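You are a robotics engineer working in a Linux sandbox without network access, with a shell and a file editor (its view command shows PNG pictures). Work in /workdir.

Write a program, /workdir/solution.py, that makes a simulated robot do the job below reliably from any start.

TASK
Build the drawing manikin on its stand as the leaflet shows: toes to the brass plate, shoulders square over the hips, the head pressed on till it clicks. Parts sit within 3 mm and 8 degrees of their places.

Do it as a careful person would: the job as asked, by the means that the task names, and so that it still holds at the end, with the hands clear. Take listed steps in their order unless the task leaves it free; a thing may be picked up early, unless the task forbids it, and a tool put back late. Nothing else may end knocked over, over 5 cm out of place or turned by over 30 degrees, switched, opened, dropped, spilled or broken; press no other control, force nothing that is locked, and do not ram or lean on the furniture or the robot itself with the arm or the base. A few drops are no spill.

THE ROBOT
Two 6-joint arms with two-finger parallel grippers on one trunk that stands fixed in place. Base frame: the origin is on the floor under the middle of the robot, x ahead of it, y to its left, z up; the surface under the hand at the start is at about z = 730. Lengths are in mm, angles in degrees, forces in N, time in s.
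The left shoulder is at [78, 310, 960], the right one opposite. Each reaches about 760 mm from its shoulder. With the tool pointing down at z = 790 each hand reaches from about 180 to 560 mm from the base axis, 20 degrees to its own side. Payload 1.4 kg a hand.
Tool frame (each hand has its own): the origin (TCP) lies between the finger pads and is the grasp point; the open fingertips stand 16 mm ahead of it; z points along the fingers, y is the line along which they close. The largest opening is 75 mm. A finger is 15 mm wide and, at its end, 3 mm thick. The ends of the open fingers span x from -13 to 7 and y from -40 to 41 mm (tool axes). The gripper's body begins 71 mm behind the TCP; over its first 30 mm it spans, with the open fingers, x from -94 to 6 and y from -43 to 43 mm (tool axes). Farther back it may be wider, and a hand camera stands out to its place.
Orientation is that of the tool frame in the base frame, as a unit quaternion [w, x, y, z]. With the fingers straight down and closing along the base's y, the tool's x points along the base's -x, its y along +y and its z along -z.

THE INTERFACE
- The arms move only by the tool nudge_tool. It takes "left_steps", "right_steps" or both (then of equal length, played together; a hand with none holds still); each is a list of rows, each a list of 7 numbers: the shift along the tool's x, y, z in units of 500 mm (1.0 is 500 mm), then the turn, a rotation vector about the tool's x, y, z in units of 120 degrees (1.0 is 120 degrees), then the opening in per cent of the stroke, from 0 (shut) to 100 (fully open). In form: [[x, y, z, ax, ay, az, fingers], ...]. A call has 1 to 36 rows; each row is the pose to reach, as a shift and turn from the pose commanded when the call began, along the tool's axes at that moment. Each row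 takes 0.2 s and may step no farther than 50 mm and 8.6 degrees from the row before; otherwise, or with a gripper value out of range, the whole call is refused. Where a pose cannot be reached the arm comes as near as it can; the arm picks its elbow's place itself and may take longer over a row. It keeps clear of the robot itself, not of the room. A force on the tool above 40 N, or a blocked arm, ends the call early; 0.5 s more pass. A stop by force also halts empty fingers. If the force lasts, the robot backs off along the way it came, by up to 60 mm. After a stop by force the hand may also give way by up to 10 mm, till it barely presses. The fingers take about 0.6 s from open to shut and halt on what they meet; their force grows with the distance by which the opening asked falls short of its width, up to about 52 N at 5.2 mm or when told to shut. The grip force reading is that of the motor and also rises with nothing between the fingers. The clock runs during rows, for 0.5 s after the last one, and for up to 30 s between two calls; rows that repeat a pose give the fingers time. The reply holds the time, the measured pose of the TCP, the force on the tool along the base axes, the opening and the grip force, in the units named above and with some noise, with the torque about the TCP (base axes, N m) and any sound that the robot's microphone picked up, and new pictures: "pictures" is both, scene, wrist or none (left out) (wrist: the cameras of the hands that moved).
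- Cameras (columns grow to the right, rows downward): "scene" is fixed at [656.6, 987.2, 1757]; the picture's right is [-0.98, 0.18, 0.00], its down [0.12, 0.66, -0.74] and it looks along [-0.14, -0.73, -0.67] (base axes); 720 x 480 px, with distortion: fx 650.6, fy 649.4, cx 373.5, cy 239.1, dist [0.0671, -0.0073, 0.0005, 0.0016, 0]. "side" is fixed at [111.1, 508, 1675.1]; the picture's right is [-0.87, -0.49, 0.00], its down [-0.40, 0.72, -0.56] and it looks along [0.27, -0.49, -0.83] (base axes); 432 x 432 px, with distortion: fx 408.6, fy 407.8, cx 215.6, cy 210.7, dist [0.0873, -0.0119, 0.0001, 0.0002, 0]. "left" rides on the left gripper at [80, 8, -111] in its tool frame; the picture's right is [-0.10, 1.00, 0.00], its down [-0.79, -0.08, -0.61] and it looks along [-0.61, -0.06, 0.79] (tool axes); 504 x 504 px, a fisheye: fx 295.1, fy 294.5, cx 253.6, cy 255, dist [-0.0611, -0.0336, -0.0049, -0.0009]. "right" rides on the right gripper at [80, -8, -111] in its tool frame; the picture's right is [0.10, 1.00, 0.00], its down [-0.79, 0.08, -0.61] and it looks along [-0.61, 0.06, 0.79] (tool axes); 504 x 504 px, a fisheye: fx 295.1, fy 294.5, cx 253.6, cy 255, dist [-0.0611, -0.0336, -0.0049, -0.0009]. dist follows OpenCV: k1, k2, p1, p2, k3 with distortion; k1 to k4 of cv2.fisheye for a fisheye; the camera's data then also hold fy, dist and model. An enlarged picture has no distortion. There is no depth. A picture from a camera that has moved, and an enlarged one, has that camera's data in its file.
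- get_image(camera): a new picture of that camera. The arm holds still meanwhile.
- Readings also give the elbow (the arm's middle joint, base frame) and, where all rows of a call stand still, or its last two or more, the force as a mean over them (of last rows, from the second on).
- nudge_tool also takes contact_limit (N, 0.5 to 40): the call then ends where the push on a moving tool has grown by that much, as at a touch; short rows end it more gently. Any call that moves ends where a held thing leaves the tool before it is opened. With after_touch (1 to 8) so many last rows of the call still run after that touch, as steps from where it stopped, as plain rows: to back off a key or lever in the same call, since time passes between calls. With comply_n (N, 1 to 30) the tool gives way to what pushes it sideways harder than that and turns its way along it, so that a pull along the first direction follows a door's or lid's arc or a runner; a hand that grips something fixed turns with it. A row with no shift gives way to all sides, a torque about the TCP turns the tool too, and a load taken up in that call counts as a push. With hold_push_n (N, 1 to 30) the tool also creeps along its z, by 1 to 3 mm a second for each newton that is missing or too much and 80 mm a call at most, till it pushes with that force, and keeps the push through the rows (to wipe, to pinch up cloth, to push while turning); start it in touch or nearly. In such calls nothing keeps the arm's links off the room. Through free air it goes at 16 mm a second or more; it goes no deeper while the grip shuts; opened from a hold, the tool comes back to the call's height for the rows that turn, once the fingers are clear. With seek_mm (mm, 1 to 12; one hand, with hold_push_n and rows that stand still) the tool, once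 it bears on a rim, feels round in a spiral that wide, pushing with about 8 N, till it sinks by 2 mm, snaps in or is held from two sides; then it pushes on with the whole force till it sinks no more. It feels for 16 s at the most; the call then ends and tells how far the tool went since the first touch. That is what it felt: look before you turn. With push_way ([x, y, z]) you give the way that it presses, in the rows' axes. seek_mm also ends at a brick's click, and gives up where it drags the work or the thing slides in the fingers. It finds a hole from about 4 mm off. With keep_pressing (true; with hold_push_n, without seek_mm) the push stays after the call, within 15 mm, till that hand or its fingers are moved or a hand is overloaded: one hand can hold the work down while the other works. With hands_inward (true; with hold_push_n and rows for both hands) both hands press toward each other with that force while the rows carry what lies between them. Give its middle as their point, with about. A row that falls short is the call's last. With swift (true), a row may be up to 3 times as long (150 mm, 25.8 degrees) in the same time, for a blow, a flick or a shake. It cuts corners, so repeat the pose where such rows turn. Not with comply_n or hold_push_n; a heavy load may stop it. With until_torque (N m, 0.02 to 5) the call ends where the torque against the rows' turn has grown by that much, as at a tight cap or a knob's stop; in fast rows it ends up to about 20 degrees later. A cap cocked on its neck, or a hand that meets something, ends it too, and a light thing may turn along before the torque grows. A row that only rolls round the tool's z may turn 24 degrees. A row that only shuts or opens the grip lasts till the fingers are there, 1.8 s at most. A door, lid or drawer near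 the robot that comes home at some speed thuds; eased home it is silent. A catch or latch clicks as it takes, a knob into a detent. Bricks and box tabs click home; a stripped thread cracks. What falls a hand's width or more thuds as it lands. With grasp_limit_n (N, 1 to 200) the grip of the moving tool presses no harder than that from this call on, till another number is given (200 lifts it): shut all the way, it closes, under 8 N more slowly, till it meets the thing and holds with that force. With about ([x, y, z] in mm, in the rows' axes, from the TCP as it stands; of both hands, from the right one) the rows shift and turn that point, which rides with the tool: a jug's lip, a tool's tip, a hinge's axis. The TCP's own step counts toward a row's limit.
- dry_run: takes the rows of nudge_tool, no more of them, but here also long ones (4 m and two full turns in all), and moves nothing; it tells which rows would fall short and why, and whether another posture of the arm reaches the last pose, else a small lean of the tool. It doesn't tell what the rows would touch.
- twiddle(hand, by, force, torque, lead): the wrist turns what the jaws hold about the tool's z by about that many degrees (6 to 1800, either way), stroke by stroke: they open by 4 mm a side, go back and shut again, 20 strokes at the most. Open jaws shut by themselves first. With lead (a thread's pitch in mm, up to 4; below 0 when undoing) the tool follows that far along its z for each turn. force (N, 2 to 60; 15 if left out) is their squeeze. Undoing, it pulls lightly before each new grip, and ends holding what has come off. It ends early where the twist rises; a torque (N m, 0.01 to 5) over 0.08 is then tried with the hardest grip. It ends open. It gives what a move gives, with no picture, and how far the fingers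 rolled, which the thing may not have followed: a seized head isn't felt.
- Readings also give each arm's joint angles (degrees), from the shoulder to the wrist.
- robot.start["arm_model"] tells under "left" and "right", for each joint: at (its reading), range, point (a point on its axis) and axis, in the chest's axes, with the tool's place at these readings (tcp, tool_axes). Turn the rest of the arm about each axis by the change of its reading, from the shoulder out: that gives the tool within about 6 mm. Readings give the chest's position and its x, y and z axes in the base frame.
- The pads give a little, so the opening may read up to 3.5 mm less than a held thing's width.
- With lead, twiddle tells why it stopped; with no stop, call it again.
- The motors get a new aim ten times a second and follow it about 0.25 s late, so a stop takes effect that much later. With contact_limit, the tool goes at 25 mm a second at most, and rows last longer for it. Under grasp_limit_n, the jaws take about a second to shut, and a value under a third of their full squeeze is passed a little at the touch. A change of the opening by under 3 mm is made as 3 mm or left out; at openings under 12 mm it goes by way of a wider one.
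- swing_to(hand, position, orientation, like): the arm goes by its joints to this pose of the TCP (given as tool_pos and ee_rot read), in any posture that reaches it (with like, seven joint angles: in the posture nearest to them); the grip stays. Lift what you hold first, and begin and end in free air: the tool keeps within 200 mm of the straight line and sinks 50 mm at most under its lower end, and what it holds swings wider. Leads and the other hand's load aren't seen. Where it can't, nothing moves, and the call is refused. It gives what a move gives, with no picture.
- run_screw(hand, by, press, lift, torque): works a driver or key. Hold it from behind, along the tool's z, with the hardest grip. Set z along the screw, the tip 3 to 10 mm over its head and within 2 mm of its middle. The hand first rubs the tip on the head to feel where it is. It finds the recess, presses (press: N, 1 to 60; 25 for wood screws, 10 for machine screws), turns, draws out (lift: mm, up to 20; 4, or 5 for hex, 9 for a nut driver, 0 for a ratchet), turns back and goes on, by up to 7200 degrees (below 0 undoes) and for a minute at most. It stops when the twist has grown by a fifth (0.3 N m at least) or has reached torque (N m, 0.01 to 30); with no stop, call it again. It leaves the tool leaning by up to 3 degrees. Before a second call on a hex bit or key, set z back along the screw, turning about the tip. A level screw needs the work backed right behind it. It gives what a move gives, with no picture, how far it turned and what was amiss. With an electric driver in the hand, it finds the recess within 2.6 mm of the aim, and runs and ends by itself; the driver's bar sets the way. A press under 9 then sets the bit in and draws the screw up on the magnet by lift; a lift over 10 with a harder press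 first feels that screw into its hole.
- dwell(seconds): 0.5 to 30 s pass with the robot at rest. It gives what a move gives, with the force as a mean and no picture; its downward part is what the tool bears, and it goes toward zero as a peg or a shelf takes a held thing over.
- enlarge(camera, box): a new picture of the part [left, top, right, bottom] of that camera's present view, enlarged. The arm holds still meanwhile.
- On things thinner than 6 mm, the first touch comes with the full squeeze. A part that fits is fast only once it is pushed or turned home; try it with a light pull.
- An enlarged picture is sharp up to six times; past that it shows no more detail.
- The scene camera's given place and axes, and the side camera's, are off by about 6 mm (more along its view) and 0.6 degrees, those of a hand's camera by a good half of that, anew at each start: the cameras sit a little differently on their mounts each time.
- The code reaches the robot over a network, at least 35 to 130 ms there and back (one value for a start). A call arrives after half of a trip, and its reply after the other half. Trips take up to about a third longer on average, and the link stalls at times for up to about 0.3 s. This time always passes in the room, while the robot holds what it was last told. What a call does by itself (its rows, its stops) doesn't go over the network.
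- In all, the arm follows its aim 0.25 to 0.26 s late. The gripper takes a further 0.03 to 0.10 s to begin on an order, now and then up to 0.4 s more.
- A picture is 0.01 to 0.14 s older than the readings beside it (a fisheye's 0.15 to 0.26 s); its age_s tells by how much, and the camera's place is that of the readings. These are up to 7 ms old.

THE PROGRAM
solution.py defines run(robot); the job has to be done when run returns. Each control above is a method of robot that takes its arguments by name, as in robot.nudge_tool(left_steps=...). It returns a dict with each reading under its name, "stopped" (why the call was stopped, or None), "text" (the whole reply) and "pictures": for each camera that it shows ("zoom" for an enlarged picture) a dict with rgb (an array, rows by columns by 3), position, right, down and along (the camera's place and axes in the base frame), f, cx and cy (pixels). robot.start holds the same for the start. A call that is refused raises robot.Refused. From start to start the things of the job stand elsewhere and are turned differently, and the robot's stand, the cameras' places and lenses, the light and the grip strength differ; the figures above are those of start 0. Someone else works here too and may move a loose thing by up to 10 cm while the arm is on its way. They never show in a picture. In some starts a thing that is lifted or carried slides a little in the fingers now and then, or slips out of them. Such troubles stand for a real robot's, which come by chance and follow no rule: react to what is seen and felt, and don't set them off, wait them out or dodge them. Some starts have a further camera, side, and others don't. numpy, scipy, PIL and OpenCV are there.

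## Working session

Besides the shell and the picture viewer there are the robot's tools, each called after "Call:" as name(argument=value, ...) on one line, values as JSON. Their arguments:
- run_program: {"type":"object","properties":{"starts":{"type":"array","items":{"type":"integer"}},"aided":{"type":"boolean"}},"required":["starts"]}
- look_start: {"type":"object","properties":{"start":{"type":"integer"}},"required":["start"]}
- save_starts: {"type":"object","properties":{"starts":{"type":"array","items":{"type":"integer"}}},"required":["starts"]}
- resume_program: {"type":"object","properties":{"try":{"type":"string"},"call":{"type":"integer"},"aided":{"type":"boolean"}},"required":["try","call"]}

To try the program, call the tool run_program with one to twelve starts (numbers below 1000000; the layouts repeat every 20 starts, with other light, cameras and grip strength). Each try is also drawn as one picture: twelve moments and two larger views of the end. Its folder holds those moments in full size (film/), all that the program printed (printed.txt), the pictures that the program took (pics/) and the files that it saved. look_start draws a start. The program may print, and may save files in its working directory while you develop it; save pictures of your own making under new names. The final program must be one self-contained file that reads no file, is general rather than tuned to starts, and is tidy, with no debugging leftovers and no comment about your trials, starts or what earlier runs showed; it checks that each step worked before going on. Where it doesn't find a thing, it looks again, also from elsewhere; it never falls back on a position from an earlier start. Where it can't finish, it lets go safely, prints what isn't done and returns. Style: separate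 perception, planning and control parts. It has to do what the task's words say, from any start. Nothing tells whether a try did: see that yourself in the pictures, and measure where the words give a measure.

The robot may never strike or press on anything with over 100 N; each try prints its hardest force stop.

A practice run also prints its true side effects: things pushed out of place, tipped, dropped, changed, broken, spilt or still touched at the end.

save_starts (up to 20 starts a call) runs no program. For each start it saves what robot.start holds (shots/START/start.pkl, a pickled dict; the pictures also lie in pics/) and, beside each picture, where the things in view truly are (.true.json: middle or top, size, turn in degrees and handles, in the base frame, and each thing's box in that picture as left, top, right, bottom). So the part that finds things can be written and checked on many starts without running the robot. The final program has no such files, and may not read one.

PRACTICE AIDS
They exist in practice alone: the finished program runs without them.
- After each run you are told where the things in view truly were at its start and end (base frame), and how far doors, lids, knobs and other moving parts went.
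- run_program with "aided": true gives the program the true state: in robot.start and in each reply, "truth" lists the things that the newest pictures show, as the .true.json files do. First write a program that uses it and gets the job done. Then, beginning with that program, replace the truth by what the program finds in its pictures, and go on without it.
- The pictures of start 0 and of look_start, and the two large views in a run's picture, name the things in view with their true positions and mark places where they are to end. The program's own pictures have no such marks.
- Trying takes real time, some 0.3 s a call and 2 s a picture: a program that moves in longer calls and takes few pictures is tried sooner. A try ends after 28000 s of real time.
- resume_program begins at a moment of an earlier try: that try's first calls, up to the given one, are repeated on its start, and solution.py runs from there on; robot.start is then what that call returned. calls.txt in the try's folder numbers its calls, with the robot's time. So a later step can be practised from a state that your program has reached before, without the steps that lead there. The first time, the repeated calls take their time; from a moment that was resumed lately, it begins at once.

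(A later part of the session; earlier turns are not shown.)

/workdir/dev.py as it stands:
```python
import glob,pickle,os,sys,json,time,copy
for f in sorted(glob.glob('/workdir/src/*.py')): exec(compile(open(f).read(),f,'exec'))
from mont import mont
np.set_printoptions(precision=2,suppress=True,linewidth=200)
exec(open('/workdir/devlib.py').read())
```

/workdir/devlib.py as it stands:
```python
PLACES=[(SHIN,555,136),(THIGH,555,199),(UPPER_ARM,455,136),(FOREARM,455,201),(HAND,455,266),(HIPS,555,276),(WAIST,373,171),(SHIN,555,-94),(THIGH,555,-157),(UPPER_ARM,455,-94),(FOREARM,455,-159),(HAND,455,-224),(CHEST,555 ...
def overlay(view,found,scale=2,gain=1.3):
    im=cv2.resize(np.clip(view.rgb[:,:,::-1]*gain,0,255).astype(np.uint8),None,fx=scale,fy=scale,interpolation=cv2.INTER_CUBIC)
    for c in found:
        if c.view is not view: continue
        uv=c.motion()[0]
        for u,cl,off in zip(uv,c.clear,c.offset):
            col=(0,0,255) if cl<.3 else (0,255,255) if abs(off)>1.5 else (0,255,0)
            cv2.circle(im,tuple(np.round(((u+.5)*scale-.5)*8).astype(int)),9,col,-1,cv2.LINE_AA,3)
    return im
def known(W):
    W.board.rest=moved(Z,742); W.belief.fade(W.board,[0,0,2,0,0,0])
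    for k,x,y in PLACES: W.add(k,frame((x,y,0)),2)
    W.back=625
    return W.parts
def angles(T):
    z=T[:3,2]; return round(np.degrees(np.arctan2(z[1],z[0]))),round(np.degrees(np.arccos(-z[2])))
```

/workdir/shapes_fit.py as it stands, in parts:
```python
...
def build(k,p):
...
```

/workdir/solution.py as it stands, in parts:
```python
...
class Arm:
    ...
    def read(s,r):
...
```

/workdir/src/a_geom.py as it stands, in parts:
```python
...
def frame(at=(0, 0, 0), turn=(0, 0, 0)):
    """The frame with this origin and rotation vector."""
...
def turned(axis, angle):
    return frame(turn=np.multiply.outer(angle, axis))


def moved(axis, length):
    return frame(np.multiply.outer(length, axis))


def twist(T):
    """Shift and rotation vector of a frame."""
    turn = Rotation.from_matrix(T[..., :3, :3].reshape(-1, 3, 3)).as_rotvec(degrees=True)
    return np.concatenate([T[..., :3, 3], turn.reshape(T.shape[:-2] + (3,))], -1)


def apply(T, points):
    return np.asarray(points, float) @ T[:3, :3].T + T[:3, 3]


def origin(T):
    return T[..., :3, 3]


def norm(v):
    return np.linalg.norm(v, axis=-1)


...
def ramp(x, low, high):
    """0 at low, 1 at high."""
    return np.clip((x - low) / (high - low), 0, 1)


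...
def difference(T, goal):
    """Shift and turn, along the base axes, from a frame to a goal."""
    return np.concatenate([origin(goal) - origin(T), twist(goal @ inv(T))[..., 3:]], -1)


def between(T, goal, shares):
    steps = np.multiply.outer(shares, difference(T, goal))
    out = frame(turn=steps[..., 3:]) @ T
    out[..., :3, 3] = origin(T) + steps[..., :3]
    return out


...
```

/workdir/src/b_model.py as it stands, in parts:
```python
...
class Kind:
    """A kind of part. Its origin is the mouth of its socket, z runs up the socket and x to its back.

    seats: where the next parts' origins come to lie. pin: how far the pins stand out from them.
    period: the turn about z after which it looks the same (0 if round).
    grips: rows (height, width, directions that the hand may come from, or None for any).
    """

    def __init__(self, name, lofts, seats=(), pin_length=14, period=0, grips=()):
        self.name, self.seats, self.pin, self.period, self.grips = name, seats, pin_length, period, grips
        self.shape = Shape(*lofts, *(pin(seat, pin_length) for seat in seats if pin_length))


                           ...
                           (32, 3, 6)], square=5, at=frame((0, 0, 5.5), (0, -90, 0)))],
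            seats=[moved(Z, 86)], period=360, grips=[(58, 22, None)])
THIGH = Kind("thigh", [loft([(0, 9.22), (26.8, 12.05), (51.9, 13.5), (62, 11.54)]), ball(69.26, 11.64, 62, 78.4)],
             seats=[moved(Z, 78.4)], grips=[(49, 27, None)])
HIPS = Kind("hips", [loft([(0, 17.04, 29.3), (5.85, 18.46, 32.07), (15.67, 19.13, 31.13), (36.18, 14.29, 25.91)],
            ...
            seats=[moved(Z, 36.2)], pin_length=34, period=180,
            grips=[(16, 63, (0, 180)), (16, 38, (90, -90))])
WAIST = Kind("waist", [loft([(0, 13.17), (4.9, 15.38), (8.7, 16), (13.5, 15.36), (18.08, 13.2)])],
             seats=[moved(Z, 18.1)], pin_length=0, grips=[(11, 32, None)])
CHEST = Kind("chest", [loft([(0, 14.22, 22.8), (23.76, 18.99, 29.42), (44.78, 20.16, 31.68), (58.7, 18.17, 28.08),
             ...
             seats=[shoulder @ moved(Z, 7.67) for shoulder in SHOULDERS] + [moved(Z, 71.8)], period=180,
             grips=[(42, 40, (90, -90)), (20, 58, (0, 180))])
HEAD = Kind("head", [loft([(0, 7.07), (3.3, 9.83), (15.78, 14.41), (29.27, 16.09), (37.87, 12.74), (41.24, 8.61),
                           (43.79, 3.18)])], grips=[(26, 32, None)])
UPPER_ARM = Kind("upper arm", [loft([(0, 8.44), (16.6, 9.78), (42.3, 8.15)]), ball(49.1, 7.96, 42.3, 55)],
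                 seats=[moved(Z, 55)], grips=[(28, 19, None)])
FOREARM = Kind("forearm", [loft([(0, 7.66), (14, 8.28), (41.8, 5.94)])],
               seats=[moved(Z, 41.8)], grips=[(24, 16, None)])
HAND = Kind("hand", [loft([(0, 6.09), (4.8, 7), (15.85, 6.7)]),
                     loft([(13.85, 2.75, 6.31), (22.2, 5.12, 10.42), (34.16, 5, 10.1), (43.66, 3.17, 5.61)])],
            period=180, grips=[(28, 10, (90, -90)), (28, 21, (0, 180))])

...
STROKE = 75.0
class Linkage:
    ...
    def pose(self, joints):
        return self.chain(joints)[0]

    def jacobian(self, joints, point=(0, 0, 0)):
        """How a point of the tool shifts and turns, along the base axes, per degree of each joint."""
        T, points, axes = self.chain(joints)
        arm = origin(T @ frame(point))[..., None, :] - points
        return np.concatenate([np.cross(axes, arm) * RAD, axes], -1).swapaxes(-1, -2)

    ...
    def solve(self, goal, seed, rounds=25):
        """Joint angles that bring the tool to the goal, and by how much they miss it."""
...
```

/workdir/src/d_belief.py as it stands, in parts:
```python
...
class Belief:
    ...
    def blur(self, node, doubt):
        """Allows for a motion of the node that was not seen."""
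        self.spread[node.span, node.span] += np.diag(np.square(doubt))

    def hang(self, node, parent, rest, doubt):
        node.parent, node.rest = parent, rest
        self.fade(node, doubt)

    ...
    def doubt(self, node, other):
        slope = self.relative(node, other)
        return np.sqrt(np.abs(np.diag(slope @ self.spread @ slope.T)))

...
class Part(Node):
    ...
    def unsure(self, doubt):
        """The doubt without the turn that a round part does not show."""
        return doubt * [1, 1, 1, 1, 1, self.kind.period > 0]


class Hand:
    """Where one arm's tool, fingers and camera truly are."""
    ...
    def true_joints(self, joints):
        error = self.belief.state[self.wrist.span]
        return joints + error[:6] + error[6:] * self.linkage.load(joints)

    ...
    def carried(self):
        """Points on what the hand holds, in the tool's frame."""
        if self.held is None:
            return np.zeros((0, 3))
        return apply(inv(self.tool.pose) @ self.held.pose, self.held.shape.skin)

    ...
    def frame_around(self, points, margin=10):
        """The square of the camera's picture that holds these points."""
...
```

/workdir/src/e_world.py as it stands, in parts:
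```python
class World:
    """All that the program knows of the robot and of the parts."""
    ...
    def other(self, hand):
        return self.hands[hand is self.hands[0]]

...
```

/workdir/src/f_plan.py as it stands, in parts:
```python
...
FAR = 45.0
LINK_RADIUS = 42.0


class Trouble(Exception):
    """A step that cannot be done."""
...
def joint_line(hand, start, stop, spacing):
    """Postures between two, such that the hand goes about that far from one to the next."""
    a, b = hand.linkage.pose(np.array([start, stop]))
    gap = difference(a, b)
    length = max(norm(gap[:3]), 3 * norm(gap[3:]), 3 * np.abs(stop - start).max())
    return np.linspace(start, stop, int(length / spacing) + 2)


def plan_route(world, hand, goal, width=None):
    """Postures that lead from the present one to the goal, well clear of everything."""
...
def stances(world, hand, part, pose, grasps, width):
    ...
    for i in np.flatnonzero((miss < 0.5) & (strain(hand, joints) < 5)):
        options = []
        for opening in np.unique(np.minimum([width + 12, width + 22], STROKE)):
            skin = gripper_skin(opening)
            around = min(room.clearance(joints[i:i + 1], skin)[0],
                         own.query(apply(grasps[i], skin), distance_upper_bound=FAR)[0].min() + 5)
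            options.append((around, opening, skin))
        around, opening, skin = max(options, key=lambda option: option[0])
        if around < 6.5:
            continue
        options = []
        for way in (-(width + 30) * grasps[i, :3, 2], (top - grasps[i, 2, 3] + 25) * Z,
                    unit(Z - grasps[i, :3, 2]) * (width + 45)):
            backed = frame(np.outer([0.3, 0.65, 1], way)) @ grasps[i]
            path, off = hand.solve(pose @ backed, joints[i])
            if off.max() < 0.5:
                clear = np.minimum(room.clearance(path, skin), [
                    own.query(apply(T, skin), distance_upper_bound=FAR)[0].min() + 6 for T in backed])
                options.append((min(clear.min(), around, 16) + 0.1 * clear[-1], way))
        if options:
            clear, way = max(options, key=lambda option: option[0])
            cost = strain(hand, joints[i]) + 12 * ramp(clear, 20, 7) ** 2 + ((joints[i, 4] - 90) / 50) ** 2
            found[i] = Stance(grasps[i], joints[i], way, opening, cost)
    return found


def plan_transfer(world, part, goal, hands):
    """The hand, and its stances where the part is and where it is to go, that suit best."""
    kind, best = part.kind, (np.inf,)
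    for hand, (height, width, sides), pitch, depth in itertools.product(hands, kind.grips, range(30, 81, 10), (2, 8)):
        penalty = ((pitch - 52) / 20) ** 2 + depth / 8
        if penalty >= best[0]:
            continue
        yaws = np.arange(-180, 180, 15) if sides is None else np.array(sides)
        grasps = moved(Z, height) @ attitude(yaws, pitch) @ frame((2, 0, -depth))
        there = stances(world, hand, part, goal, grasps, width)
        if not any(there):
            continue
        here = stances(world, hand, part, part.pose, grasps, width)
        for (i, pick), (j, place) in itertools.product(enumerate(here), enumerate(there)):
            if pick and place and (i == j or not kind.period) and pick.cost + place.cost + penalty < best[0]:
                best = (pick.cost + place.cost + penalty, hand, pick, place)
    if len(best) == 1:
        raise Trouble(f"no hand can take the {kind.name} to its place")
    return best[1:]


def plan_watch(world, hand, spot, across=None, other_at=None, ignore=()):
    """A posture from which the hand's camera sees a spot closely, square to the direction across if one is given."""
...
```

```bash
cd /workdir; python3 - <<'E'
s=open('src/f_plan.py').read()
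s=s.replace("if around < 6.5:","if around < 3:")
s=s.replace("12 * ramp(clear, 20, 7) ** 2 + ((joints[i, 4] - 90) / 50) ** 2","14 * ramp(clear, 20, 4) ** 2 + ((joints[i, 4] - 90) / 60) ** 2 + (joints[i, 0] / 50) ** 2")
s=s.replace("""    for hand, (height, width, sides), pitch, depth in itertools.product(hands, kind.grips, range(30, 81, 10), (2, 8)):
        penalty = ((pitch - 52) / 20) ** 2 + depth / 8
""","""    for pitch, hand, (height, depth, width, sides) in itertools.product(PITCHES, hands, kind.grips):
        penalty = ((pitch - 52) / 20) ** 2 + depth / 12 + 2 * ramp(hand.outward * origin(part.pose)[1], 0, -100)
""")
s=s.replace("LINK_RADIUS = 42.0\n","LINK_RADIUS = 42.0\nPITCHES = (50, 60, 40, 70, 30, 80)\n")
open('src/f_plan.py','w').write(s)
s=open('src/b_model.py').read()
s=s.replace("grips=[(58, 22, None)]","grips=[(58, 2, 22, None), (58, 8, 22, None)]").replace("[(49, 27, None)]","[(49, 2, 27, None), (49, 8, 27, None)]")
s=s.replace("[(16, 63, (0, 180)), (16, 38, (90, -90))]","[(17, 4, 63, (0, 180)), (17, 4, 38, (90, -90))]").replace("[(11, 32, None)]","[(13, 8, 32, None)]")
s=s.replace("[(42, 40, (90, -90)), (20, 58, (0, 180))]","[(46, 4, 40, (90, -90, 82, -82))]").replace("[(26, 32, None)]","[(26, 2, 32, None)]").replace("[(28, 19, None)]","[(28, 2, 19, None)]").replace("[(24, 16, None)]","[(25, 3, 16, None)]")
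s=s.replace("[(28, 10, (90, -90)), (28, 21, (0, 180))]","[(28, 2, 10, (90, -90)), (28, 2, 21, (0, 180))]")
s=s.replace("grips: rows (height, width, directions that the hand may come from, or None for any).","grips: rows (height, how far beyond the TCP its axis lies, width, yaws of the hand or None for any).")
open('src/b_model.py','w').write(s)
E
cat > src/g_arm.py <<'E'
# ======================================================================================
# Control 1: moving one arm, whose joints are soft and stick.
# ======================================================================================


class Arm:
    """A joint slips only once its command leads it by some way; with less of a lead it creeps."""

    CREEP_RATE = np.array([0.035, 0.009, 0.015, 0.0045, 0.002, 0.002])  # per second

    def __init__(self, robot, world, hand):
        self.robot, self.world, self.hand = robot, world, hand
        self.lead = np.array([[0.5, 1.38, 1.08, 1.5, 1.05, 0.9], [-0.5, -1.95, -1.5, -1.55, -1.05, -0.9]])
        self.command = hand.joints
        self.fingers = 100.0
        self.lost = False
        self.reply = robot.start

    def take(self, reply):
        self.reply = reply
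        for hand in self.world.hands:
            if hand.side + "_tool_pos" in reply:
                hand.take(reply)
        return reply

    def send(self, commands, **options):
        """Plays joint commands, one a row, as steps of the tool."""
        linkage = self.hand.linkage
        rows, last = [], self.command
        for command in commands:
            gap = difference(*linkage.pose(np.array([last, command])))
            rows += list(np.linspace(last, command, int(max(norm(gap[:3]) / 45, norm(gap[3:]) / 7.5)) + 2)[1:])
            last = command
        for first in range(0, len(rows), 36):
            chunk = np.array(rows[first:first + 36])
            steps = twist(inv(linkage.pose(self.command)) @ linkage.pose(chunk)) / ([500] * 3 + [120] * 3)
            steps = [[*map(float, step), self.fingers] for step in steps]
            self.take(self.robot.nudge_tool(**{self.hand.side + "_steps": steps}, pictures="none", **options))
            self.command = chunk[-1]
            if self.reply["stopped"]:
                self.command, self.lost = self.hand.joints, True
                break
        return self.reply

    def regain(self):
        """After a stop the command is unknown; a move to where the hand is makes it known again."""
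        side, reply = self.hand.side, self.reply
        here = self.hand.joints
        self.take(self.robot.swing_to(hand=side, position=reply[side + "_tool_pos"],
                                      orientation=reply[side + "_ee_rot"], like=reply[side + "_joint angles"]))
        self.command, self.lost = here, False

    def slack(self, joints):
        """The command under which the arm rests at these joint angles."""
        return joints + self.lead.mean(0)

    def follow(self, postures, spacing=26):
        """Goes through the postures, each joint's command leading it by what its friction takes."""
        start = self.hand.joints
        commands, way, last = [], np.zeros(6), start
        for posture in postures:
            change = posture - last
            if np.abs(change).max() > 0.02:
                way = np.sign(change) * (np.abs(change) > 0.15)
                lead = np.select([way > 0, way < 0], self.lead, self.lead.mean(0))
                commands += list(joint_line(self.hand, last, posture, spacing)[1:] + lead)
                last = posture
        if commands:
            self.send(commands + commands[-1:] * 2 + [self.slack(last)])
            short = np.clip(last - self.hand.joints, -0.6, 0.6) * (np.abs(change) > 1) * (not self.lost)
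            self.lead += 0.15 * short * np.array([way > 0, way < 0])
        return self.reply

    def travel(self, joints, width=None):
        if self.lost:
            self.regain()
        return self.follow(plan_route(self.world, self.hand, joints, width))

    def postures(self, goals):
        joints, miss = self.hand.solve(goals, self.hand.joints)
        if miss.max() > 3:
            raise Trouble(f"the {self.hand.side} hand cannot reach")
        return joints

    def slide(self, goal, spacing=12):
        """A straight move of the tool; it ends some two millimetres off."""
        tool = self.hand.tool.pose
        count = int(norm(origin(goal) - origin(tool)) / 20) + 1
        return self.follow(self.postures(between(tool, goal, np.arange(1, count + 1) / count)), spacing)

    def creep(self, point, goal, within=0.2, axis=Z, patience=150):
        """Brings a point of the tool to a goal, slowly and without slips: first across the axis, then along."""
        hand = self.hand
        deadline = self.reply["time_s"] + patience
        drive = 0.72 * (self.lead[0] - self.lead[1]) / 2
        while True:
            error = goal - apply(hand.tool.pose, point)
            if norm(error) < within or self.reply["time_s"] > deadline or self.lost:
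                break
            along = error @ axis
            across = error - along * axis
            step = across + np.clip(along, -1, 1) * axis * (1 if norm(across) < 0.5 or along > 0 else 0.3)
            J = hand.linkage.jacobian(hand.true_joints(hand.joints), point)[:3]
            seconds = np.linalg.pinv(J * drive * self.CREEP_RATE) @ step
            duration = max(np.abs(seconds).max(), 2.0)
            self.send([self.slack(hand.joints) + drive * seconds / duration] * int(min(duration - 1, 6) / 0.2))
        self.send([self.slack(hand.joints)])
        return norm(error)

    def grip(self, width, **options):
        self.fingers = float(np.clip(width / STROKE * 100, 0, 100))
        return self.send([self.command] * 4, **options)

    def picture(self, points=None):
        """A view from this hand's camera: all of it, or enlarged around some points."""
        side = self.hand.side
        if points is None:
            return self.hand.view(self.take(self.robot.get_image(camera=side))["pictures"][side])
        reply = self.robot.enlarge(camera=side, box=self.hand.frame_around(points))
        return self.hand.view(self.take(reply)["pictures"]["zoom"])


E
cat > devrun.py <<'E'
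import pickle,time,os
np.set_printoptions(precision=2,suppress=True,linewidth=200)
DEV=dict(n=0,tag='',world=None,robot=None)
_fit=Belief.fit; _view=Hand.view
def view(self,picture):
    v=_view(self,picture); v.picture=picture; v.side=self.side; DEV['truth']=DEV.get('last',{}).get('truth'); return v
Hand.view=view
_take=Arm.take
def take(self,reply):
    DEV['last']=reply; DEV['t']=reply.get('time_s',DEV.get('t'))
    if reply.get('stopped'): print('   STOPPED',reply['stopped'])
    for l in reply.get('text','').splitlines():
        if any(w in l.lower() for w in('sound','click','thud','hear','short')): print('   TEXT',l[:200])
    return _take(self,reply)
Arm.take=take
def fit(self,views,wanted,*a,**k):
    n=DEV['n']=DEV['n']+1; self.found=None
    os.makedirs('d',exist_ok=True)
    pics=[dict(v.picture,rgb=cv2.imencode('.png',v.picture['rgb'])[1],side=v.side) for v in views]
    blob=pickle.dumps((devstate(DEV['world']),[self.nodes.index(w) for w in wanted],pics))
    m=_fit(self,views,wanted,*a,**k)
    pickle.dump((blob,devstate(DEV['world'])),open(f'd/{n:03d}.pkl','wb'))
    cv2.imwrite(f'd/{n:03d}.jpg',np.hstack([overlay(v,self.found,1.5) for v in views]),[cv2.IMWRITE_JPEG_QUALITY,85])
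    print(f"   fit {n} t={DEV.get('t')}",{getattr(getattr(b,'kind',0),'name','f'):round(float(x),2) for b,x in m.items() if x})
    return m
Belief.fit=fit
def devstate(W):
    B=W.belief; ix=lambda n:None if n is None else B.nodes.index(n)
    return dict(state=B.state.copy(),spread=B.spread.astype(np.float64),nodes=[(ix(n.parent),n.rest,n.span,getattr(getattr(n,'kind',0),'name',None),getattr(n,'joints',None),n.pose) for n in B.nodes],hands=[(h.width,ix(h.held),h.grey) for h in W.hands],back=W.back)
def truth(name):
    t=DEV.get('last',{}).get('truth') or []
    if isinstance(t,dict): t=t.get('things',t)
    return [(x['centre'],x['yaw'],x['tilt']) for x in t if name in x['name']]
E
cat > build.sh <<'E'
#!/bin/bash
# usage: build.sh experiment.py
cd /workdir; cat src/*.py devlib.py devrun.py "$@" > solution.py; python3 -m py_compile solution.py
E
chmod +x build.sh
cat > x1.py <<'E'
def skin(*parts): return np.concatenate([apply(p.pose,p.shape.points) for p in parts])
def run(robot):
    W=DEV['world']=World(robot.start); B=W.belief; P=known(W)
    arms={h:Arm(robot,W,h) for h in W.hands}
    for h in W.hands: B.fit([h.view(robot.start['pictures'][h.side])],h.fingers)
    shL,thL,uL,fL,hL,hips,waist,shR,thR,uR,fR,hR,chest,head,stand=P
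    for h,a in arms.items():
        a.travel(h.home); B.fit([a.picture()],P+h.fingers)
    seq=[(shL,stand,0),(shR,stand,1),(thL,shL,0),(thR,shR,0)]
    for part,par,i in seq:
        rest=par.kind.seats[i or 0]@(moved(Y,-17.7) if i is None else np.eye(4))
        h,pick,place=plan_transfer(W,part,par.pose@rest,W.hands); a=arms[h]; o=W.other(h); b=arms[o]
        print(part.kind.name,h.side,angles(pick.grasp),angles(place.grasp),'t',DEV['t'])
        a.grip(pick.opening)
        a.travel(a.hand.solve(part.pose@frame(pick.way)@pick.grasp,pick.joints)[0])
        B.fit([a.picture()],P); B.fit([a.picture(skin(part))],P)
        a.slide(part.pose@frame(pick.way*.15)@pick.grasp); a.slide(part.pose@pick.grasp)
        B.fit([a.picture(skin(part))],P); g=part.pose@pick.grasp
        print(' at pick',twist(inv(h.tool.pose)@g),truth(part.kind.name)); a.creep(np.zeros(3),origin(g),1.0); print(' crept',twist(inv(h.tool.pose)@g),DEV['t'])
        a.grip(0,grasp_limit_n=20); print(' width',h.width,a.reply[h.side+'_finger_force'])
        rel=inv(h.tool.pose)@part.pose; B.hang(part,h.tool,rel,part.unsure(IN_HAND)); h.held=part
        a.slide(moved(Z,40)@h.tool.pose)
        B.fit([a.picture(skin(part))],P); print(' in hand',B.state[part.span],B.doubt(part,h.tool),h.width,truth(part.kind.name))
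        spin=0 if part.kind.period else angles(pick.grasp)[0]-angles(place.grasp)[0]
        def tool_for(gap): return par.pose@rest@moved(Z,par.kind.pin+gap)@turned(Z,-spin)@inv(part.pose)@h.tool.pose
        spot=origin(par.pose@rest@moved(Z,14)); hover=h.solve(tool_for(20),place.joints)[0]
        b.travel(plan_watch(W,o,spot,spot-origin(tool_for(5)@h.camera.rest),(hover,h.width,h.carried()),[part,par]))
        B.fit([b.picture()],[p for p in P if p is not part]+o.fingers)
        a.travel(hover)
        def look(tag):
            pts=np.r_[skin(part),apply(par.pose@rest,[[x,y,-50] for x in(-15,15) for y in(-15,15)])] if par is not stand else skin(part,par)
            B.blur(part,part.unsure(IN_HAND*.15))
            B.fit([a.picture(pts),b.picture(pts)],P)
            e=twist(inv(par.pose@rest@turned(Z,-spin))@part.pose); print(' ',tag,e,'+-',B.doubt(part,par),'inhand',B.state[part.span],'par',B.state[par.span],'F',a.reply[h.side+'_wrist_force'],truth(part.kind.name)); return e
        def creep(gap):
            T=par.pose@rest; r=a.creep(origin(inv(h.tool.pose)@part.pose),origin(T@moved(Z,par.kind.pin+gap)),axis=T[:3,2]); print('  creep',round(r,2),DEV['t'])
        look('hover'); a.slide(tool_for(10)); a.slide(tool_for(5)); look('near')
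        creep(1.5); e=look('above')
        if norm(e[:2])>.4: creep(1.5); e=look('above')
        creep(-4); look('engaged')
        if i==1:
            a.slide(tool_for(-12),4); look('pushed')
        h.held=None; now=part.pose; a.grip(place.opening)
        B.hang(part,par,rest,part.unsure(np.array([.4,.4,4,1.5,1.5,5])))
        pts=np.r_[skin(part),apply(par.pose@rest,[[x,y,-50] for x in(-15,15) for y in(-15,15)])]
        B.fit([a.picture(pts),b.picture(pts)],P); print('  released',B.state[part.span],truth(part.kind.name))
        a.slide(frame((par.pose@rest)[:3,:3]@place.way)@h.tool.pose)
        a.travel(h.home); b.travel(o.home); print(a.lead)
E
./build.sh x1.py; python3 t2.py | grep -A2 -E '^(waist|chest|hips|shin)'
```

```text
shin left pick (-15, 50) [-3.  1. 58.] 44.0 [-27.   7.  61.] 0.3 [ 19.  39. 110. -19.  93.   3.] 
     place (-15, 50) 44.0 [-27.   7.  61.] 0.5 [ 33.  37. 106. -11. 104.  12.] 3.7
     watch (75, 50) 290 [ 18.  28. 100.  20.  50. -45.] 0.2
shin right pick (75, 40) [-1. -3. 58.] 44.0 [ -6. -22.  63.] 0.4 [ 16.  53.  73.  31.  56. -52.] 
     place (75, 40) 44.0 [ -6. -22.  63.] 0.7 [ 28.  50.  73.  27.  62. -40.] 7.5
     watch (-15, 50) 290 [ 48.  21. 134. -20. 115.  23.] 0.1
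--
hips left pick (0, 50) [-4.  0. 18.] 75.0 [-46.   0.  98.] 5.2 [  3.  42. 118. -30.  93.   2.] 
     place (0, 50) 75.0 [-71.  -0.  60.] 1.7 [ 38.  31.  84.  22. 118.  27.] 1.1
     watch (75, 50) 290 [ 15.  23.  68.  58.  49. -48.] 0.1
waist left pick (-30, 40) [-6.  3. 18.] 44.0 [-35.  20.  47.] 6.3 [ 20.  21. 150. -31.  84.  -8.] 
     place (-75, 40) 54.0 [-10.  38.  47.] 0.6 [ 25.  43.  48.  60.  60. -43.] 4.6
     watch (15, 50) 290 [ 50.   5. 102.  29. 116.  25.] 0.1
chest right pick (82, 60) [-1. -4. 46.] 62.0 [ -6. -42.  74.] 1.4 [-11.  64.  62.  59.  30. -95.] 
     place (82, 60) 62.0 [ -6. -42.  74.] 0.9 [ 24.  39.  56.  43.  43. -39.] 0.5
     watch (0, 50) 290 [ 54.   9.  90.  45. 128.  41.] 0.1
```

Call:
run_program(starts=[1], aided=true)

```text
start 1: the program crashed; ended at 23 s after 11 calls; force stops 0; side effects: none; picture: runs/009_start1/film.png
truly, at the start (base frame, mm): manikin shin middle [544.0, 136.0, 792.0], turned -90.0 degrees; manikin thigh middle [555.0, 199.0, 788.0], turned -90.0 degrees; manikin upper arm middle [455.0, 136.0, 776.0], turned -90.0 degrees; manikin forearm middle [455.0, 201.0, 770.0], turned -90.0 degrees; manikin hand middle [455.0, 266.0, 764.0], turned -90.0 degrees; manikin shin middle [544.0, -94.0, 792.0], turned -90.0 degrees; manikin thigh middle [555.0, -157.0, 788.0], turned -90.0 degrees; manikin upper arm middle [455.0, -94.0, 776.0], turned -90.0 degrees; manikin forearm middle [455.0, -159.0, 770.0], turned -90.0 degrees; manikin hand middle [455.0, -224.0, 764.0], turned -90.0 degrees; manikin hips middle [555.0, 276.0, 777.0], turned -90.0 degrees; manikin waist middle [373.0, 171.0, 751.0], turned -90.0 degrees; manikin chest middle [555.0, -264.0, 785.0], turned -90.0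 degrees; manikin head middle [373.0, -129.0, 764.0], turned 180.0 degrees; rinsing cup middle [375.0, 441.0, 763.0], turned -90.0 degrees; clamp knob middle [365.0, 536.0, 750.0], turned 180.0 degrees
truly, at the end (base frame, mm): manikin shin middle [544.0, 136.0, 792.0], turned -90.0 degrees; manikin thigh middle [555.0, 199.0, 788.0], turned -90.0 degrees; manikin upper arm middle [455.0, 136.0, 776.0], turned -90.0 degrees; manikin forearm middle [455.0, 201.0, 770.0], turned -90.0 degrees; manikin hand middle [455.0, 266.0, 764.0], turned -90.0 degrees; manikin shin middle [544.0, -94.0, 792.0], turned -90.0 degrees; manikin thigh middle [555.0, -157.0, 788.0], turned -90.0 degrees; manikin upper arm middle [455.0, -94.0, 776.0], turned -90.0 degrees; manikin forearm middle [455.0, -159.0, 770.0], turned -90.0 degrees; manikin hand middle [455.0, -224.0, 764.0], turned -90.0 degrees; manikin hips middle [555.0, 276.0, 777.0], turned -90.0 degrees; manikin waist middle [373.0, 171.0, 751.0], turned -90.0 degrees; manikin chest middle [555.0, -264.0, 785.0], turned -90.0 degrees; manikin head middle [373.0, -129.0, 764.0], turned 180.0 degrees; manikin stand middle [520.0, 21.0, 760.0], turned -90.0 degrees; manikin parts board middle [485.0, -99.0, 741.0], turned -90.0 degrees
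   fit 1 t=None {'f': 1.0}
   fit 2 t=None {'f': 0.77}
   fit 3 t=3.3 {'shin': 0.96, 'thigh': 0.94, 'upper arm': 0.84, 'forearm': 0.41, 'hand': 0.85, 'hips': 1.0, 'waist': 0.7, 'chest': 0.9, 'stand': 0.97, 'f': 0.98}
   fit 4 t=7.1 {'shin': 0.81, 'thigh': 1.0, 'upper arm': 0.86, 'hips': 0.5, 'forearm': 0.7, 'hand': 0.8, 'chest': 0.9, 'head': 0.95, 'stand': 0.86, 'f': 0.95}
shin left (0, 50) (0, 50) t 7.1
   fit 5 t=18.1 {'shin': 0.92, 'thigh': 0.45, 'upper arm': 1.0, 'forearm': 0.35, 'hips': 0.98, 'stand': 0.9}
   fit 6 t=18.1 {'shin': 0.93, 'thigh': 0.86, 'upper arm': 0.97, 'stand': 0.87}
   fit 7 t=22.6 {'shin': 0.99, 'thigh': 0.92, 'upper arm': 0.88, 'stand': 0.81}
 at pick [ 4.34  3.89 -0.15 -0.54  0.38  0.28] [([544.0, 136.0, 792.0], -90.0, 0), ([544.0, -94.0, 792.0], -90.0, 0)]
Traceback (most recent call last):
  File "solution.py", line 1137, in run
    print(' at pick',twist(inv(h.tool.pose)@g),truth(part.kind.name)); a.creep(np.zeros(3),origin(g),1.0); print(' crept',twist(inv(h.tool.pose)@g),DEV['t'])
                                                                       ~~~~~~~^^^^^^^^^^^^^^^^^^^^^^^^^^^
  File "solution.py", line 1040, in creep
    deadline = self.reply["time_s"] + patience
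               ~~~~~~~~~~^^^^^^^^^^
KeyError: 'time_s'
```

```bash
cd /workdir; python3 - <<'E'
s=open('src/g_arm.py').read()
s=s.replace('''        self.reply = reply
        for hand in self.world.hands:
            if hand.side + "_tool_pos" in reply:
                hand.take(reply)
        return reply
''','''        self.reply = reply
        for hand in self.world.hands:
            hand.take(reply)
''')
s=s.replace('''            return self.hand.view(self.take(self.robot.get_image(camera=side))["pictures"][side])''','''            return self.hand.view(self.robot.get_image(camera=side)["pictures"][side])''')
s=s.replace('''self.take(reply)["pictures"]["zoom"]''','''reply["pictures"]["zoom"]''')
open('src/g_arm.py','w').write(s)
s=open('devrun.py').read()
s=s.replace("def truth(name):\n    t=DEV.get('last',{}).get('truth') or []","""class Spy:
    def __init__(s,r): s.r=r; s.start=r.start; s.Refused=r.Refused
    def __getattr__(s,n):
        f=getattr(s.r,n)
        def g(**k):
            r=f(**k)
            if r.get('truth'): DEV['truth']=r['truth']
            if n not in DEV: DEV[n]=1; print('   KEYS',n,[k for k in r if not k.startswith(('left','right'))],'right_tool_pos' in r,'left_tool_pos' in r)
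            return r
        return g
def truth(name):
    t=DEV.get('truth') or []""").replace("; DEV['truth']=DEV.get('last',{}).get('truth')","")
open('devrun.py','w').write(s)
s=open('x1.py').read()
s=s.replace("    W=DEV['world']","    robot=Spy(robot); W=DEV['world']")
open('x1.py','w').write(s)
E
./build.sh x1.py
```

```text
(no output)
```

Call:
run_program(starts=[1], aided=true)

```text
start 1: the program ran to its end; ended at 2190 s after 455 calls; force stops 0; side effects: none; picture: runs/010_start1/film.png
truly, at the start (base frame, mm): manikin shin middle [544.0, 136.0, 792.0], turned -90.0 degrees; manikin thigh middle [555.0, 199.0, 788.0], turned -90.0 degrees; manikin upper arm middle [455.0, 136.0, 776.0], turned -90.0 degrees; manikin forearm middle [455.0, 201.0, 770.0], turned -90.0 degrees; manikin hand middle [455.0, 266.0, 764.0], turned -90.0 degrees; manikin shin middle [544.0, -94.0, 792.0], turned -90.0 degrees; manikin thigh middle [555.0, -157.0, 788.0], turned -90.0 degrees; manikin upper arm middle [455.0, -94.0, 776.0], turned -90.0 degrees; manikin forearm middle [455.0, -159.0, 770.0], turned -90.0 degrees; manikin hand middle [455.0, -224.0, 764.0], turned -90.0 degrees; manikin hips middle [555.0, 276.0, 777.0], turned -90.0 degrees; manikin waist middle [373.0, 171.0, 751.0], turned -90.0 degrees; manikin chest middle [555.0, -264.0, 785.0], turned -90.0 degrees; manikin head middle [373.0, -129.0, 764.0], turned 180.0 degrees; rinsing cup middle [375.0, 441.0, 763.0], turned -90.0 degrees; clamp knob middle [365.0, 536.0, 750.0], turned 180.0 degrees
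truly, at the end (base frame, mm): manikin shin middle [509.0, 38.0, 814.0], turned -85.0 degrees; manikin thigh middle [520.0, 39.0, 896.0], turned -115.0 degrees; manikin upper arm middle [455.0, 136.0, 776.0], turned -90.0 degrees; manikin forearm middle [455.0, 201.0, 770.0], turned -90.0 degrees; manikin hand middle [455.0, 266.0, 764.0], turned -90.0 degrees; manikin shin middle [509.0, 3.0, 814.0], turned -90.0 degrees; manikin thigh middle [520.0, 3.0, 896.0], turned -14.0 degrees; manikin upper arm middle [455.0, -94.0, 776.0], turned -90.0 degrees; manikin forearm middle [455.0, -159.0, 770.0], turned -90.0 degrees; manikin hand middle [455.0, -224.0, 764.0], turned -90.0 degrees; manikin hips middle [555.0, 276.0, 777.0], turned -90.0 degrees; manikin waist middle [373.0, 171.0, 751.0], turned -90.0 degrees; manikin chest middle [555.0, -264.0, 785.0], turned -90.0 degrees; manikin head middle [373.0, -129.0, 764.0], turned 180.0 degrees; rinsing cup middle [375.0, 441.0, 763.0], turned -90.0 degrees; canvas clamp middle [487.0, 481.0, 753.0], turned -90.0 degrees
0.0, 0)]
   fit 41 t=1699.9 {'shin': 0.83, 'thigh': 0.96, 'upper arm': 0.9, 'hips': 0.53, 'forearm': 0.75, 'chest': 0.79, 'stand': 0.75, 'f': 0.95}
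   fit 42 t=1706.1 {'shin': 0.72, 'thigh': 0.84, 'upper arm': 1.0, 'forearm': 0.4, 'hand': 0.42, 'hips': 1.0, 'waist': 1.0, 'stand': 0.92}
  hover [-0.1  -0.69 34.69 -0.01 -0.95  0.17] +- [0.11 0.14 0.1  0.14 0.15 0.16] inhand [-0.43  0.81 -0.06  0.43  0.46  0.  ] par [ 0.08 -0.29 -0.2   0.19 -0.14  0.52] F [7.5, 1.6, 2.3] [([516.0, 32.0, 902.0], -118.0, 4), ([520.0, 2.0, 929.0], -14.0, 1)]
   fit 43 t=1709.3 {'shin': 0.75, 'thigh': 0.88, 'upper arm': 0.96, 'forearm': 0.4, 'hips': 0.96, 'waist': 1.0, 'stand': 0.93}
  near [-0.7   2.11 14.59  0.35  0.24  0.09] +- [0.09 0.12 0.09 0.13 0.13 0.15] inhand [-0.33  0.5   0.14  0.34  0.13  0.  ] par [ 0.05 -0.31 -0.2   0.21 -0.13  0.51] F [-2.8, -1.0, -2.2] [([516.0, 32.0, 902.0], -118.0, 4), ([518.0, 3.0, 910.0], -15.0, 0)]
  creep 3.08 1863.4
   fit 44 t=1863.4 {'shin': 0.74, 'thigh': 0.89, 'upper arm': 1.0, 'forearm': 0.4, 'hand': 0.25, 'hips': 0.98, 'waist': 1.0, 'stand': 0.91}
  above [-2.08  1.29 14.1   0.42  0.02 -0.17] +- [0.1  0.12 0.09 0.13 0.13 0.15] inhand [-0.35  0.26  0.42  0.21 -0.44  0.  ] par [ 0.03 -0.31 -0.19  0.25 -0.13  0.55] F [0.3, 1.2, -0.5] [([517.0, 32.0, 902.0], -118.0, 4), ([519.0, 1.0, 910.0], -15.0, 1)]
  creep 0.82 2019.0
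   fit 45 t=2019.0 {'shin': 0.73, 'upper arm': 1.0, 'forearm': 0.4, 'hand': 0.38, 'hips': 0.91, 'waist': 1.0, 'thigh': 0.89, 'stand': 0.92}
  above [-0.81 -0.12 16.18 -0.11 -0.21 -0.18] +- [0.1  0.13 0.1  0.13 0.13 0.15] inhand [-0.16 -0.07  0.4  -0.08 -0.46  0.  ] par [ 0.02 -0.33 -0.2   0.25 -0.13  0.56] F [0.6, 0.8, -0.5] [([520.0, 39.0, 896.0], -115.0, 0), ([520.0, 2.0, 912.0], -14.0, 0)]
  creep 4.61 2175.7
   fit 46 t=2175.7 {'shin': 0.71, 'upper arm': 0.96, 'forearm': 0.5, 'hand': 0.45, 'hips': 1.0, 'waist': 1.0, 'thigh': 0.88, 'stand': 0.92}
  engaged [-0.4  -0.03 14.3  -0.01 -0.35 -0.15] +- [0.1  0.13 0.1  0.13 0.13 0.14] inhand [ 0.02 -0.16  0.24 -0.08 -0.61  0.  ] par [ 0.01 -0.33 -0.21  0.27 -0.13  0.58] F [3.7, 1.6, 0.9] [([520.0, 39.0, 896.0], -115.0, 0), ([520.0, 2.0, 910.0], -14.0, 1)]
   fit 47 t=2177.7 {'shin': 0.71, 'upper arm': 0.96, 'forearm': 0.55, 'hips': 0.97, 'waist': 1.0, 'thigh': 0.88, 'stand': 0.93}
  released [-0.13 -0.19 -0.17 -0.14  0.15  0.  ] [([520.0, 39.0, 896.0], -115.0, 0), ([520.0, 3.0, 896.0], -14.0, 0)]
[[ 0.47  1.43  1.12  1.47  1.03  0.95]
 [-0.5  -2.02 -1.38 -1.58 -1.05 -0.91]]
```

```bash
cd /workdir; grep -v '   fit' runs/010_start1/printed.txt | cut -c1-290; ls runs/010_start1
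```

```text
   KEYS nudge_tool ['stopped', 'text', 'time_s', 'chest position', 'chest axes', 'head pan, tilt', 'truth', 'pictures'] True True
   KEYS get_image ['stopped', 'text', 'taken', 'truth', 'pictures'] False False
shin left (0, 50) (0, 50) t 7.1
   KEYS enlarge ['stopped', 'text', '1.86 times; it has an f, cx and cy of its own', 'truth', 'pictures'] False False
 at pick [ 3.61  2.69 -0.53  0.03  0.21  0.25] [([544.0, 136.0, 792.0], -90.0, 0), ([544.0, -94.0, 792.0], -90.0, 0)]
 crept [ 0.36  1.2   0.85  0.14 -0.16  0.18] 111.3
 width 21.1 15.8
 in hand [-2.76 -0.16  0.4   0.56  1.73  0.25] [0.52 0.14 0.11 0.09 0.48 0.19] 21.1 [([544.0, 135.0, 829.0], -90.0, 1), ([544.0, -94.0, 792.0], -90.0, 0)]
  hover [-3.11  0.86 27.4   0.62 -2.18 -0.89] +- [0.11 0.13 0.1  0.14 0.14 0.27] inhand [-0.77 -0.37  0.31  0.4  -0.92  0.06] par [-0.38  0.37  0.08  0.02  0.04  0.05] F [-1.0, 1.6, -1.8] [([504.0, 39.0, 841.0], -90.0, 2), ([544.0, -94.0, 792.0], -90.0, 0)]
  near [-0.36 -1.51 20.96  0.14 -0.25 -0.39] +- [0.09 0.13 0.09 0.14 0.13 0.27] inhand [-0.83 -0.29  0.36  0.45 -1.02 -0.29] par [-0.4   0.35  0.17 -0.    0.03  0.03] F [0.8, -0.9, -0.4] [([509.0, 37.0, 835.0], -90.0, 0), ([544.0, -94.0, 792.0], -90.0, 0)]
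  creep 5.58 285.9
  above [ 0.46  0.37 20.88  0.23  0.   -0.16] +- [0.09 0.13 0.09 0.13 0.14 0.27] inhand [-0.98 -0.33  0.23  0.47 -0.78 -0.35] par [-0.42  0.37  0.21 -0.01  0.02  0.02] F [1.7, -0.9, -0.8] [([510.0, 39.0, 835.0], -89.0, 0), ([544.0, -94.0, 792.0], -90.0, 0)]
  creep 3.07 439.5
  above [ 0.   -0.05 18.75  0.3   0.46  0.05] +- [0.09 0.13 0.09 0.13 0.13 0.26] inhand [-1.28 -0.41  0.13  0.44 -0.46 -0.13] par [-0.41  0.38  0.24 -0.02  0.02  0.01] F [0.6, 0.1, -0.2] [([510.0, 38.0, 833.0], -89.0, 1), ([544.0, -94.0, 792.0], -90.0, 0)]
  creep 8.67 592.0
  engaged [-0.2  -1.26 18.74  0.21  0.83  0.37] +- [0.09 0.13 0.09 0.14 0.13 0.25] inhand [-1.58 -0.47  0.21  0.4  -0.17  0.25] par [-0.39  0.37  0.26 -0.03  0.01  0.01] F [-1.2, 0.3, -1.2] [([510.0, 37.0, 833.0], -89.0, 1), ([544.0, -94.0, 792.0], -90.0, 0)]
  released [ 0.2   0.45  7.65  3.97 -2.73  3.21] [([507.0, 35.0, 821.0], -86.0, 5), ([544.0, -94.0, 792.0], -90.0, 0)]
[[ 0.5   1.45  1.02  1.43  1.05  0.9 ]
 [-0.5  -2.03 -1.42 -1.65 -1.02 -0.9 ]]
shin right (75, 40) (75, 40) t 607.0
 at pick [-1.29 -1.79  0.26  0.28 -0.29  0.  ] [([507.0, 35.0, 821.0], -86.0, 5), ([544.0, -94.0, 792.0], -90.0, 0)]
 crept [ 4.44  0.39  4.77 -0.12  0.13  0.44] 780.6
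 width 20.7 15.9
 in hand [ 0.04 -0.04  0.3   0.44  0.48  1.9 ] [0.13 0.23 0.15 0.52 0.15 0.36] 20.7 [([507.0, 35.0, 821.0], -87.0, 5), ([543.0, -95.0, 831.0], -90.0, 1)]
  hover [ 1.77  1.67 37.15 -0.11 -0.69 -0.45] +- [0.12 0.09 0.08 0.09 0.09 0.21] inhand [ 0.02 -0.2   0.28  0.18  0.54  1.  ] par [-0.46  0.44  0.3  -0.01  0.02 -0.06] F [-0.4, -0.3, 0.4] [([507.0, 35.0, 821.0], -87.0, 5), ([510.0, 5.0, 851.0], -91.0, 1)]
  near [ 2.03  0.33 22.28  0.15 -0.45 -0.54] +- [0.12 0.09 0.07 0.08 0.09 0.19] inhand [-0.   -0.49  0.41  0.16  0.51  0.59] par [-0.5   0.45  0.3  -0.01  0.02 -0.06] F [-1.1, -0.6, 0.0] [([507.0, 35.0, 821.0], -87.0, 5), ([511.0, 3.0, 836.0], -91.0, 1)]
  creep 7.36 952.7
  above [ 0.15 -0.23 22.84  0.01 -0.07 -0.18] +- [0.12 0.09 0.08 0.08 0.09 0.19] inhand [-0.11 -0.5   0.37  0.09  0.64  0.89] par [-0.52  0.49  0.3  -0.01  0.01 -0.08] F [-1.4, 0.2, -1.0] [([507.0, 35.0, 821.0], -87.0, 5), ([509.0, 3.0, 837.0], -90.0, 0)]
  creep 13.29 1104.4
  engaged [ 0.66 -0.07 23.16  0.12  0.12  0.1 ] +- [0.12 0.09 0.08 0.08 0.09 0.21] inhand [-0.23 -0.42  0.33  0.17  0.82  1.1 ] par [-0.51  0.53  0.3  -0.    0.01 -0.09] F [2.1, 0.9, 0.5] [([507.0, 35.0, 821.0], -87.0, 5), ([510.0, 3.0, 837.0], -90.0, 0)]
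  pushed [ 0.15 -0.21  4.68  0.02  0.08 -0.02] +- [0.1  0.08 0.07 0.07 0.08 0.17] inhand [-0.22 -0.52  0.54  0.12  0.74  0.99] par [-0.52  0.56  0.3  -0.    0.01 -0.11] F [-1.9, -0.5, -0.7] [([507.0, 35.0, 821.0], -87.0, 5), ([509.0, 3.0, 819.0], -90.0, 0)]
  released [-0.05 -0.21 -0.31 -0.14 -0.2   0.21] [([507.0, 35.0, 821.0], -87.0, 5), ([509.0, 3.0, 814.0], -90.0, 0)]
[[ 0.48  1.45  1.12  1.48  1.05  0.92]
 [-0.5  -1.94 -1.46 -1.58 -1.05 -0.9 ]]
thigh left (-15, 50) (-45, 50) t 1120.4
 at pick [ 3.49  0.96  0.48 -0.14  0.19  0.04] [([555.0, 199.0, 788.0], -90.0, 0), ([555.0, -157.0, 788.0], -90.0, 0)]
 crept [ 1.88  1.55  1.31 -0.12  0.03  0.04] 1288.4
 width 25.2 15.6
 in hand [ 1.01  0.01  0.11  1.43 -0.4   0.  ] [0.33 0.14 0.11 0.2  0.58 0.  ] 25.2 [([553.0, 198.0, 826.0], -90.0, 1), ([555.0, -157.0, 788.0], -90.0, 0)]
  hover [-3.86  1.43 24.86  0.44  1.98  0.77] +- [0.1  0.13 0.09 0.11 0.11 0.13] inhand [0.27 0.15 0.18 1.75 0.34 0.  ] par [ 0.13  0.46  7.77  3.91 -2.4   3.22] F [-0.8, 1.0, -1.4] [([512.0, 31.0, 928.0], -116.0, 5), ([555.0, -157.0, 788.0], -90.0, 0)]
  near [-1.3  -2.28 18.41 -0.09  0.33 -0.35] +- [0.09 0.12 0.09 0.11 0.12 0.13] inhand [0.1  0.21 0.12 1.71 0.38 0.  ] par [ 0.14  0.47  7.76  3.91 -2.4   3.18] F [1.6, -1.1, -0.3] [([512.0, 28.0, 921.0], -118.0, 4), ([555.0, -157.0, 788.0], -90.0, 0)]
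  creep 2.93 1461.0
  above [-0.04  0.19 17.9  -0.15  0.4   0.02] +- [0.09 0.12 0.09 0.11 0.1  0.13] inhand [0.09 0.16 0.17 1.63 0.42 0.  ] par [ 0.15  0.48  7.75  3.92 -2.4   3.13] F [0.9, 0.9, -0.3] [([514.0, 29.0, 921.0], -117.0, 4), ([555.0, -157.0, 788.0], -90.0, 0)]
  creep 6.13 1617.9
  engaged [ 0.51 -1.3  16.48 -0.16  0.49 -0.08] +- [0.09 0.12 0.09 0.11 0.09 0.13] inhand [0.25 0.1  0.27 1.6  0.36 0.  ] par [ 0.16  0.49  7.74  3.93 -2.39  3.1 ] F [-0.8, -0.2, -0.3] [([514.0, 28.0, 920.0], -117.0, 4), ([555.0, -157.0, 788.0], -90.0, 0)]
  released [ 0.47  0.44 -1.21 -0.2   0.6   0.  ] [([516.0, 31.0, 902.0], -119.0, 4), ([555.0, -157.0, 788.0], -90.0, 0)]
[[ 0.5   1.41  1.    1.42  1.05  0.9 ]
 [-0.5  -2.03 -1.41 -1.74 -1.01 -0.9 ]]
thigh right (15, 50) (90, 50) t 1630.8
 at pick [ 2.9  -1.03  0.96  0.11  0.39 -0.08] [([516.0, 31.0, 902.0], -119.0, 4), ([555.0, -157.0, 788.0], -90.0, 0)]
 crept [ 1.36  0.07  0.52  0.05  0.25 -0.19] 1690.4
 width 25.2 15.6
 in hand [ 0.53  0.78  0.43 -0.05  1.14  0.  ] [0.35 0.15 0.1  0.18 0.49 0.  ] 25.2 [([516.0, 32.0, 902.0], -118.0, 4), ([556.0, -157.0, 826.0], -90.0, 0)]
  hover [-0.1  -0.69 34.69 -0.01 -0.95  0.17] +- [0.11 0.14 0.1  0.14 0.15 0.16] inhand [-0.43  0.81 -0.06  0.43  0.46  0.  ] par [ 0.08 -0.29 -0.2   0.19 -0.14  0.52] F [7.5, 1.6, 2.3] [([516.0, 32.0, 902.0], -118.0, 4), ([520.0, 2.0, 929.0], -14.0, 1)]
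  near [-0.7   2.11 14.59  0.35  0.24  0.09] +- [0.09 0.12 0.09 0.13 0.13 0.15] inhand [-0.33  0.5   0.14  0.34  0.13  0.  ] par [ 0.05 -0.31 -0.2   0.21 -0.13  0.51] F [-2.8, -1.0, -2.2] [([516.0, 32.0, 902.0], -118.0, 4), ([518.0, 3.0, 910.0], -15.0, 0)]
  creep 3.08 1863.4
  above [-2.08  1.29 14.1   0.42  0.02 -0.17] +- [0.1  0.12 0.09 0.13 0.13 0.15] inhand [-0.35  0.26  0.42  0.21 -0.44  0.  ] par [ 0.03 -0.31 -0.19  0.25 -0.13  0.55] F [0.3, 1.2, -0.5] [([517.0, 32.0, 902.0], -118.0, 4), ([519.0, 1.0, 910.0], -15.0, 1)]
  creep 0.82 2019.0
  above [-0.81 -0.12 16.18 -0.11 -0.21 -0.18] +- [0.1  0.13 0.1  0.13 0.13 0.15] inhand [-0.16 -0.07  0.4  -0.08 -0.46  0.  ] par [ 0.02 -0.33 -0.2   0.25 -0.13  0.56] F [0.6, 0.8, -0.5] [([520.0, 39.0, 896.0], -115.0, 0), ([520.0, 2.0, 912.0], -14.0, 0)]
  creep 4.61 2175.7
  engaged [-0.4  -0.03 14.3  -0.01 -0.35 -0.15] +- [0.1  0.13 0.1  0.13 0.13 0.14] inhand [ 0.02 -0.16  0.24 -0.08 -0.61  0.  ] par [ 0.01 -0.33 -0.21  0.27 -0.13  0.58] F [3.7, 1.6, 0.9] [([520.0, 39.0, 896.0], -115.0, 0), ([520.0, 2.0, 910.0], -14.0, 1)]
  released [-0.13 -0.19 -0.17 -0.14  0.15  0.  ] [([520.0, 39.0, 896.0], -115.0, 0), ([520.0, 3.0, 896.0], -14.0, 0)]
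[[ 0.47  1.43  1.12  1.47  1.03  0.95]
 [-0.5  -2.02 -1.38 -1.58 -1.05 -0.91]]
calls.txt
d
film
film.png
pics
printed.txt
solution.py
```

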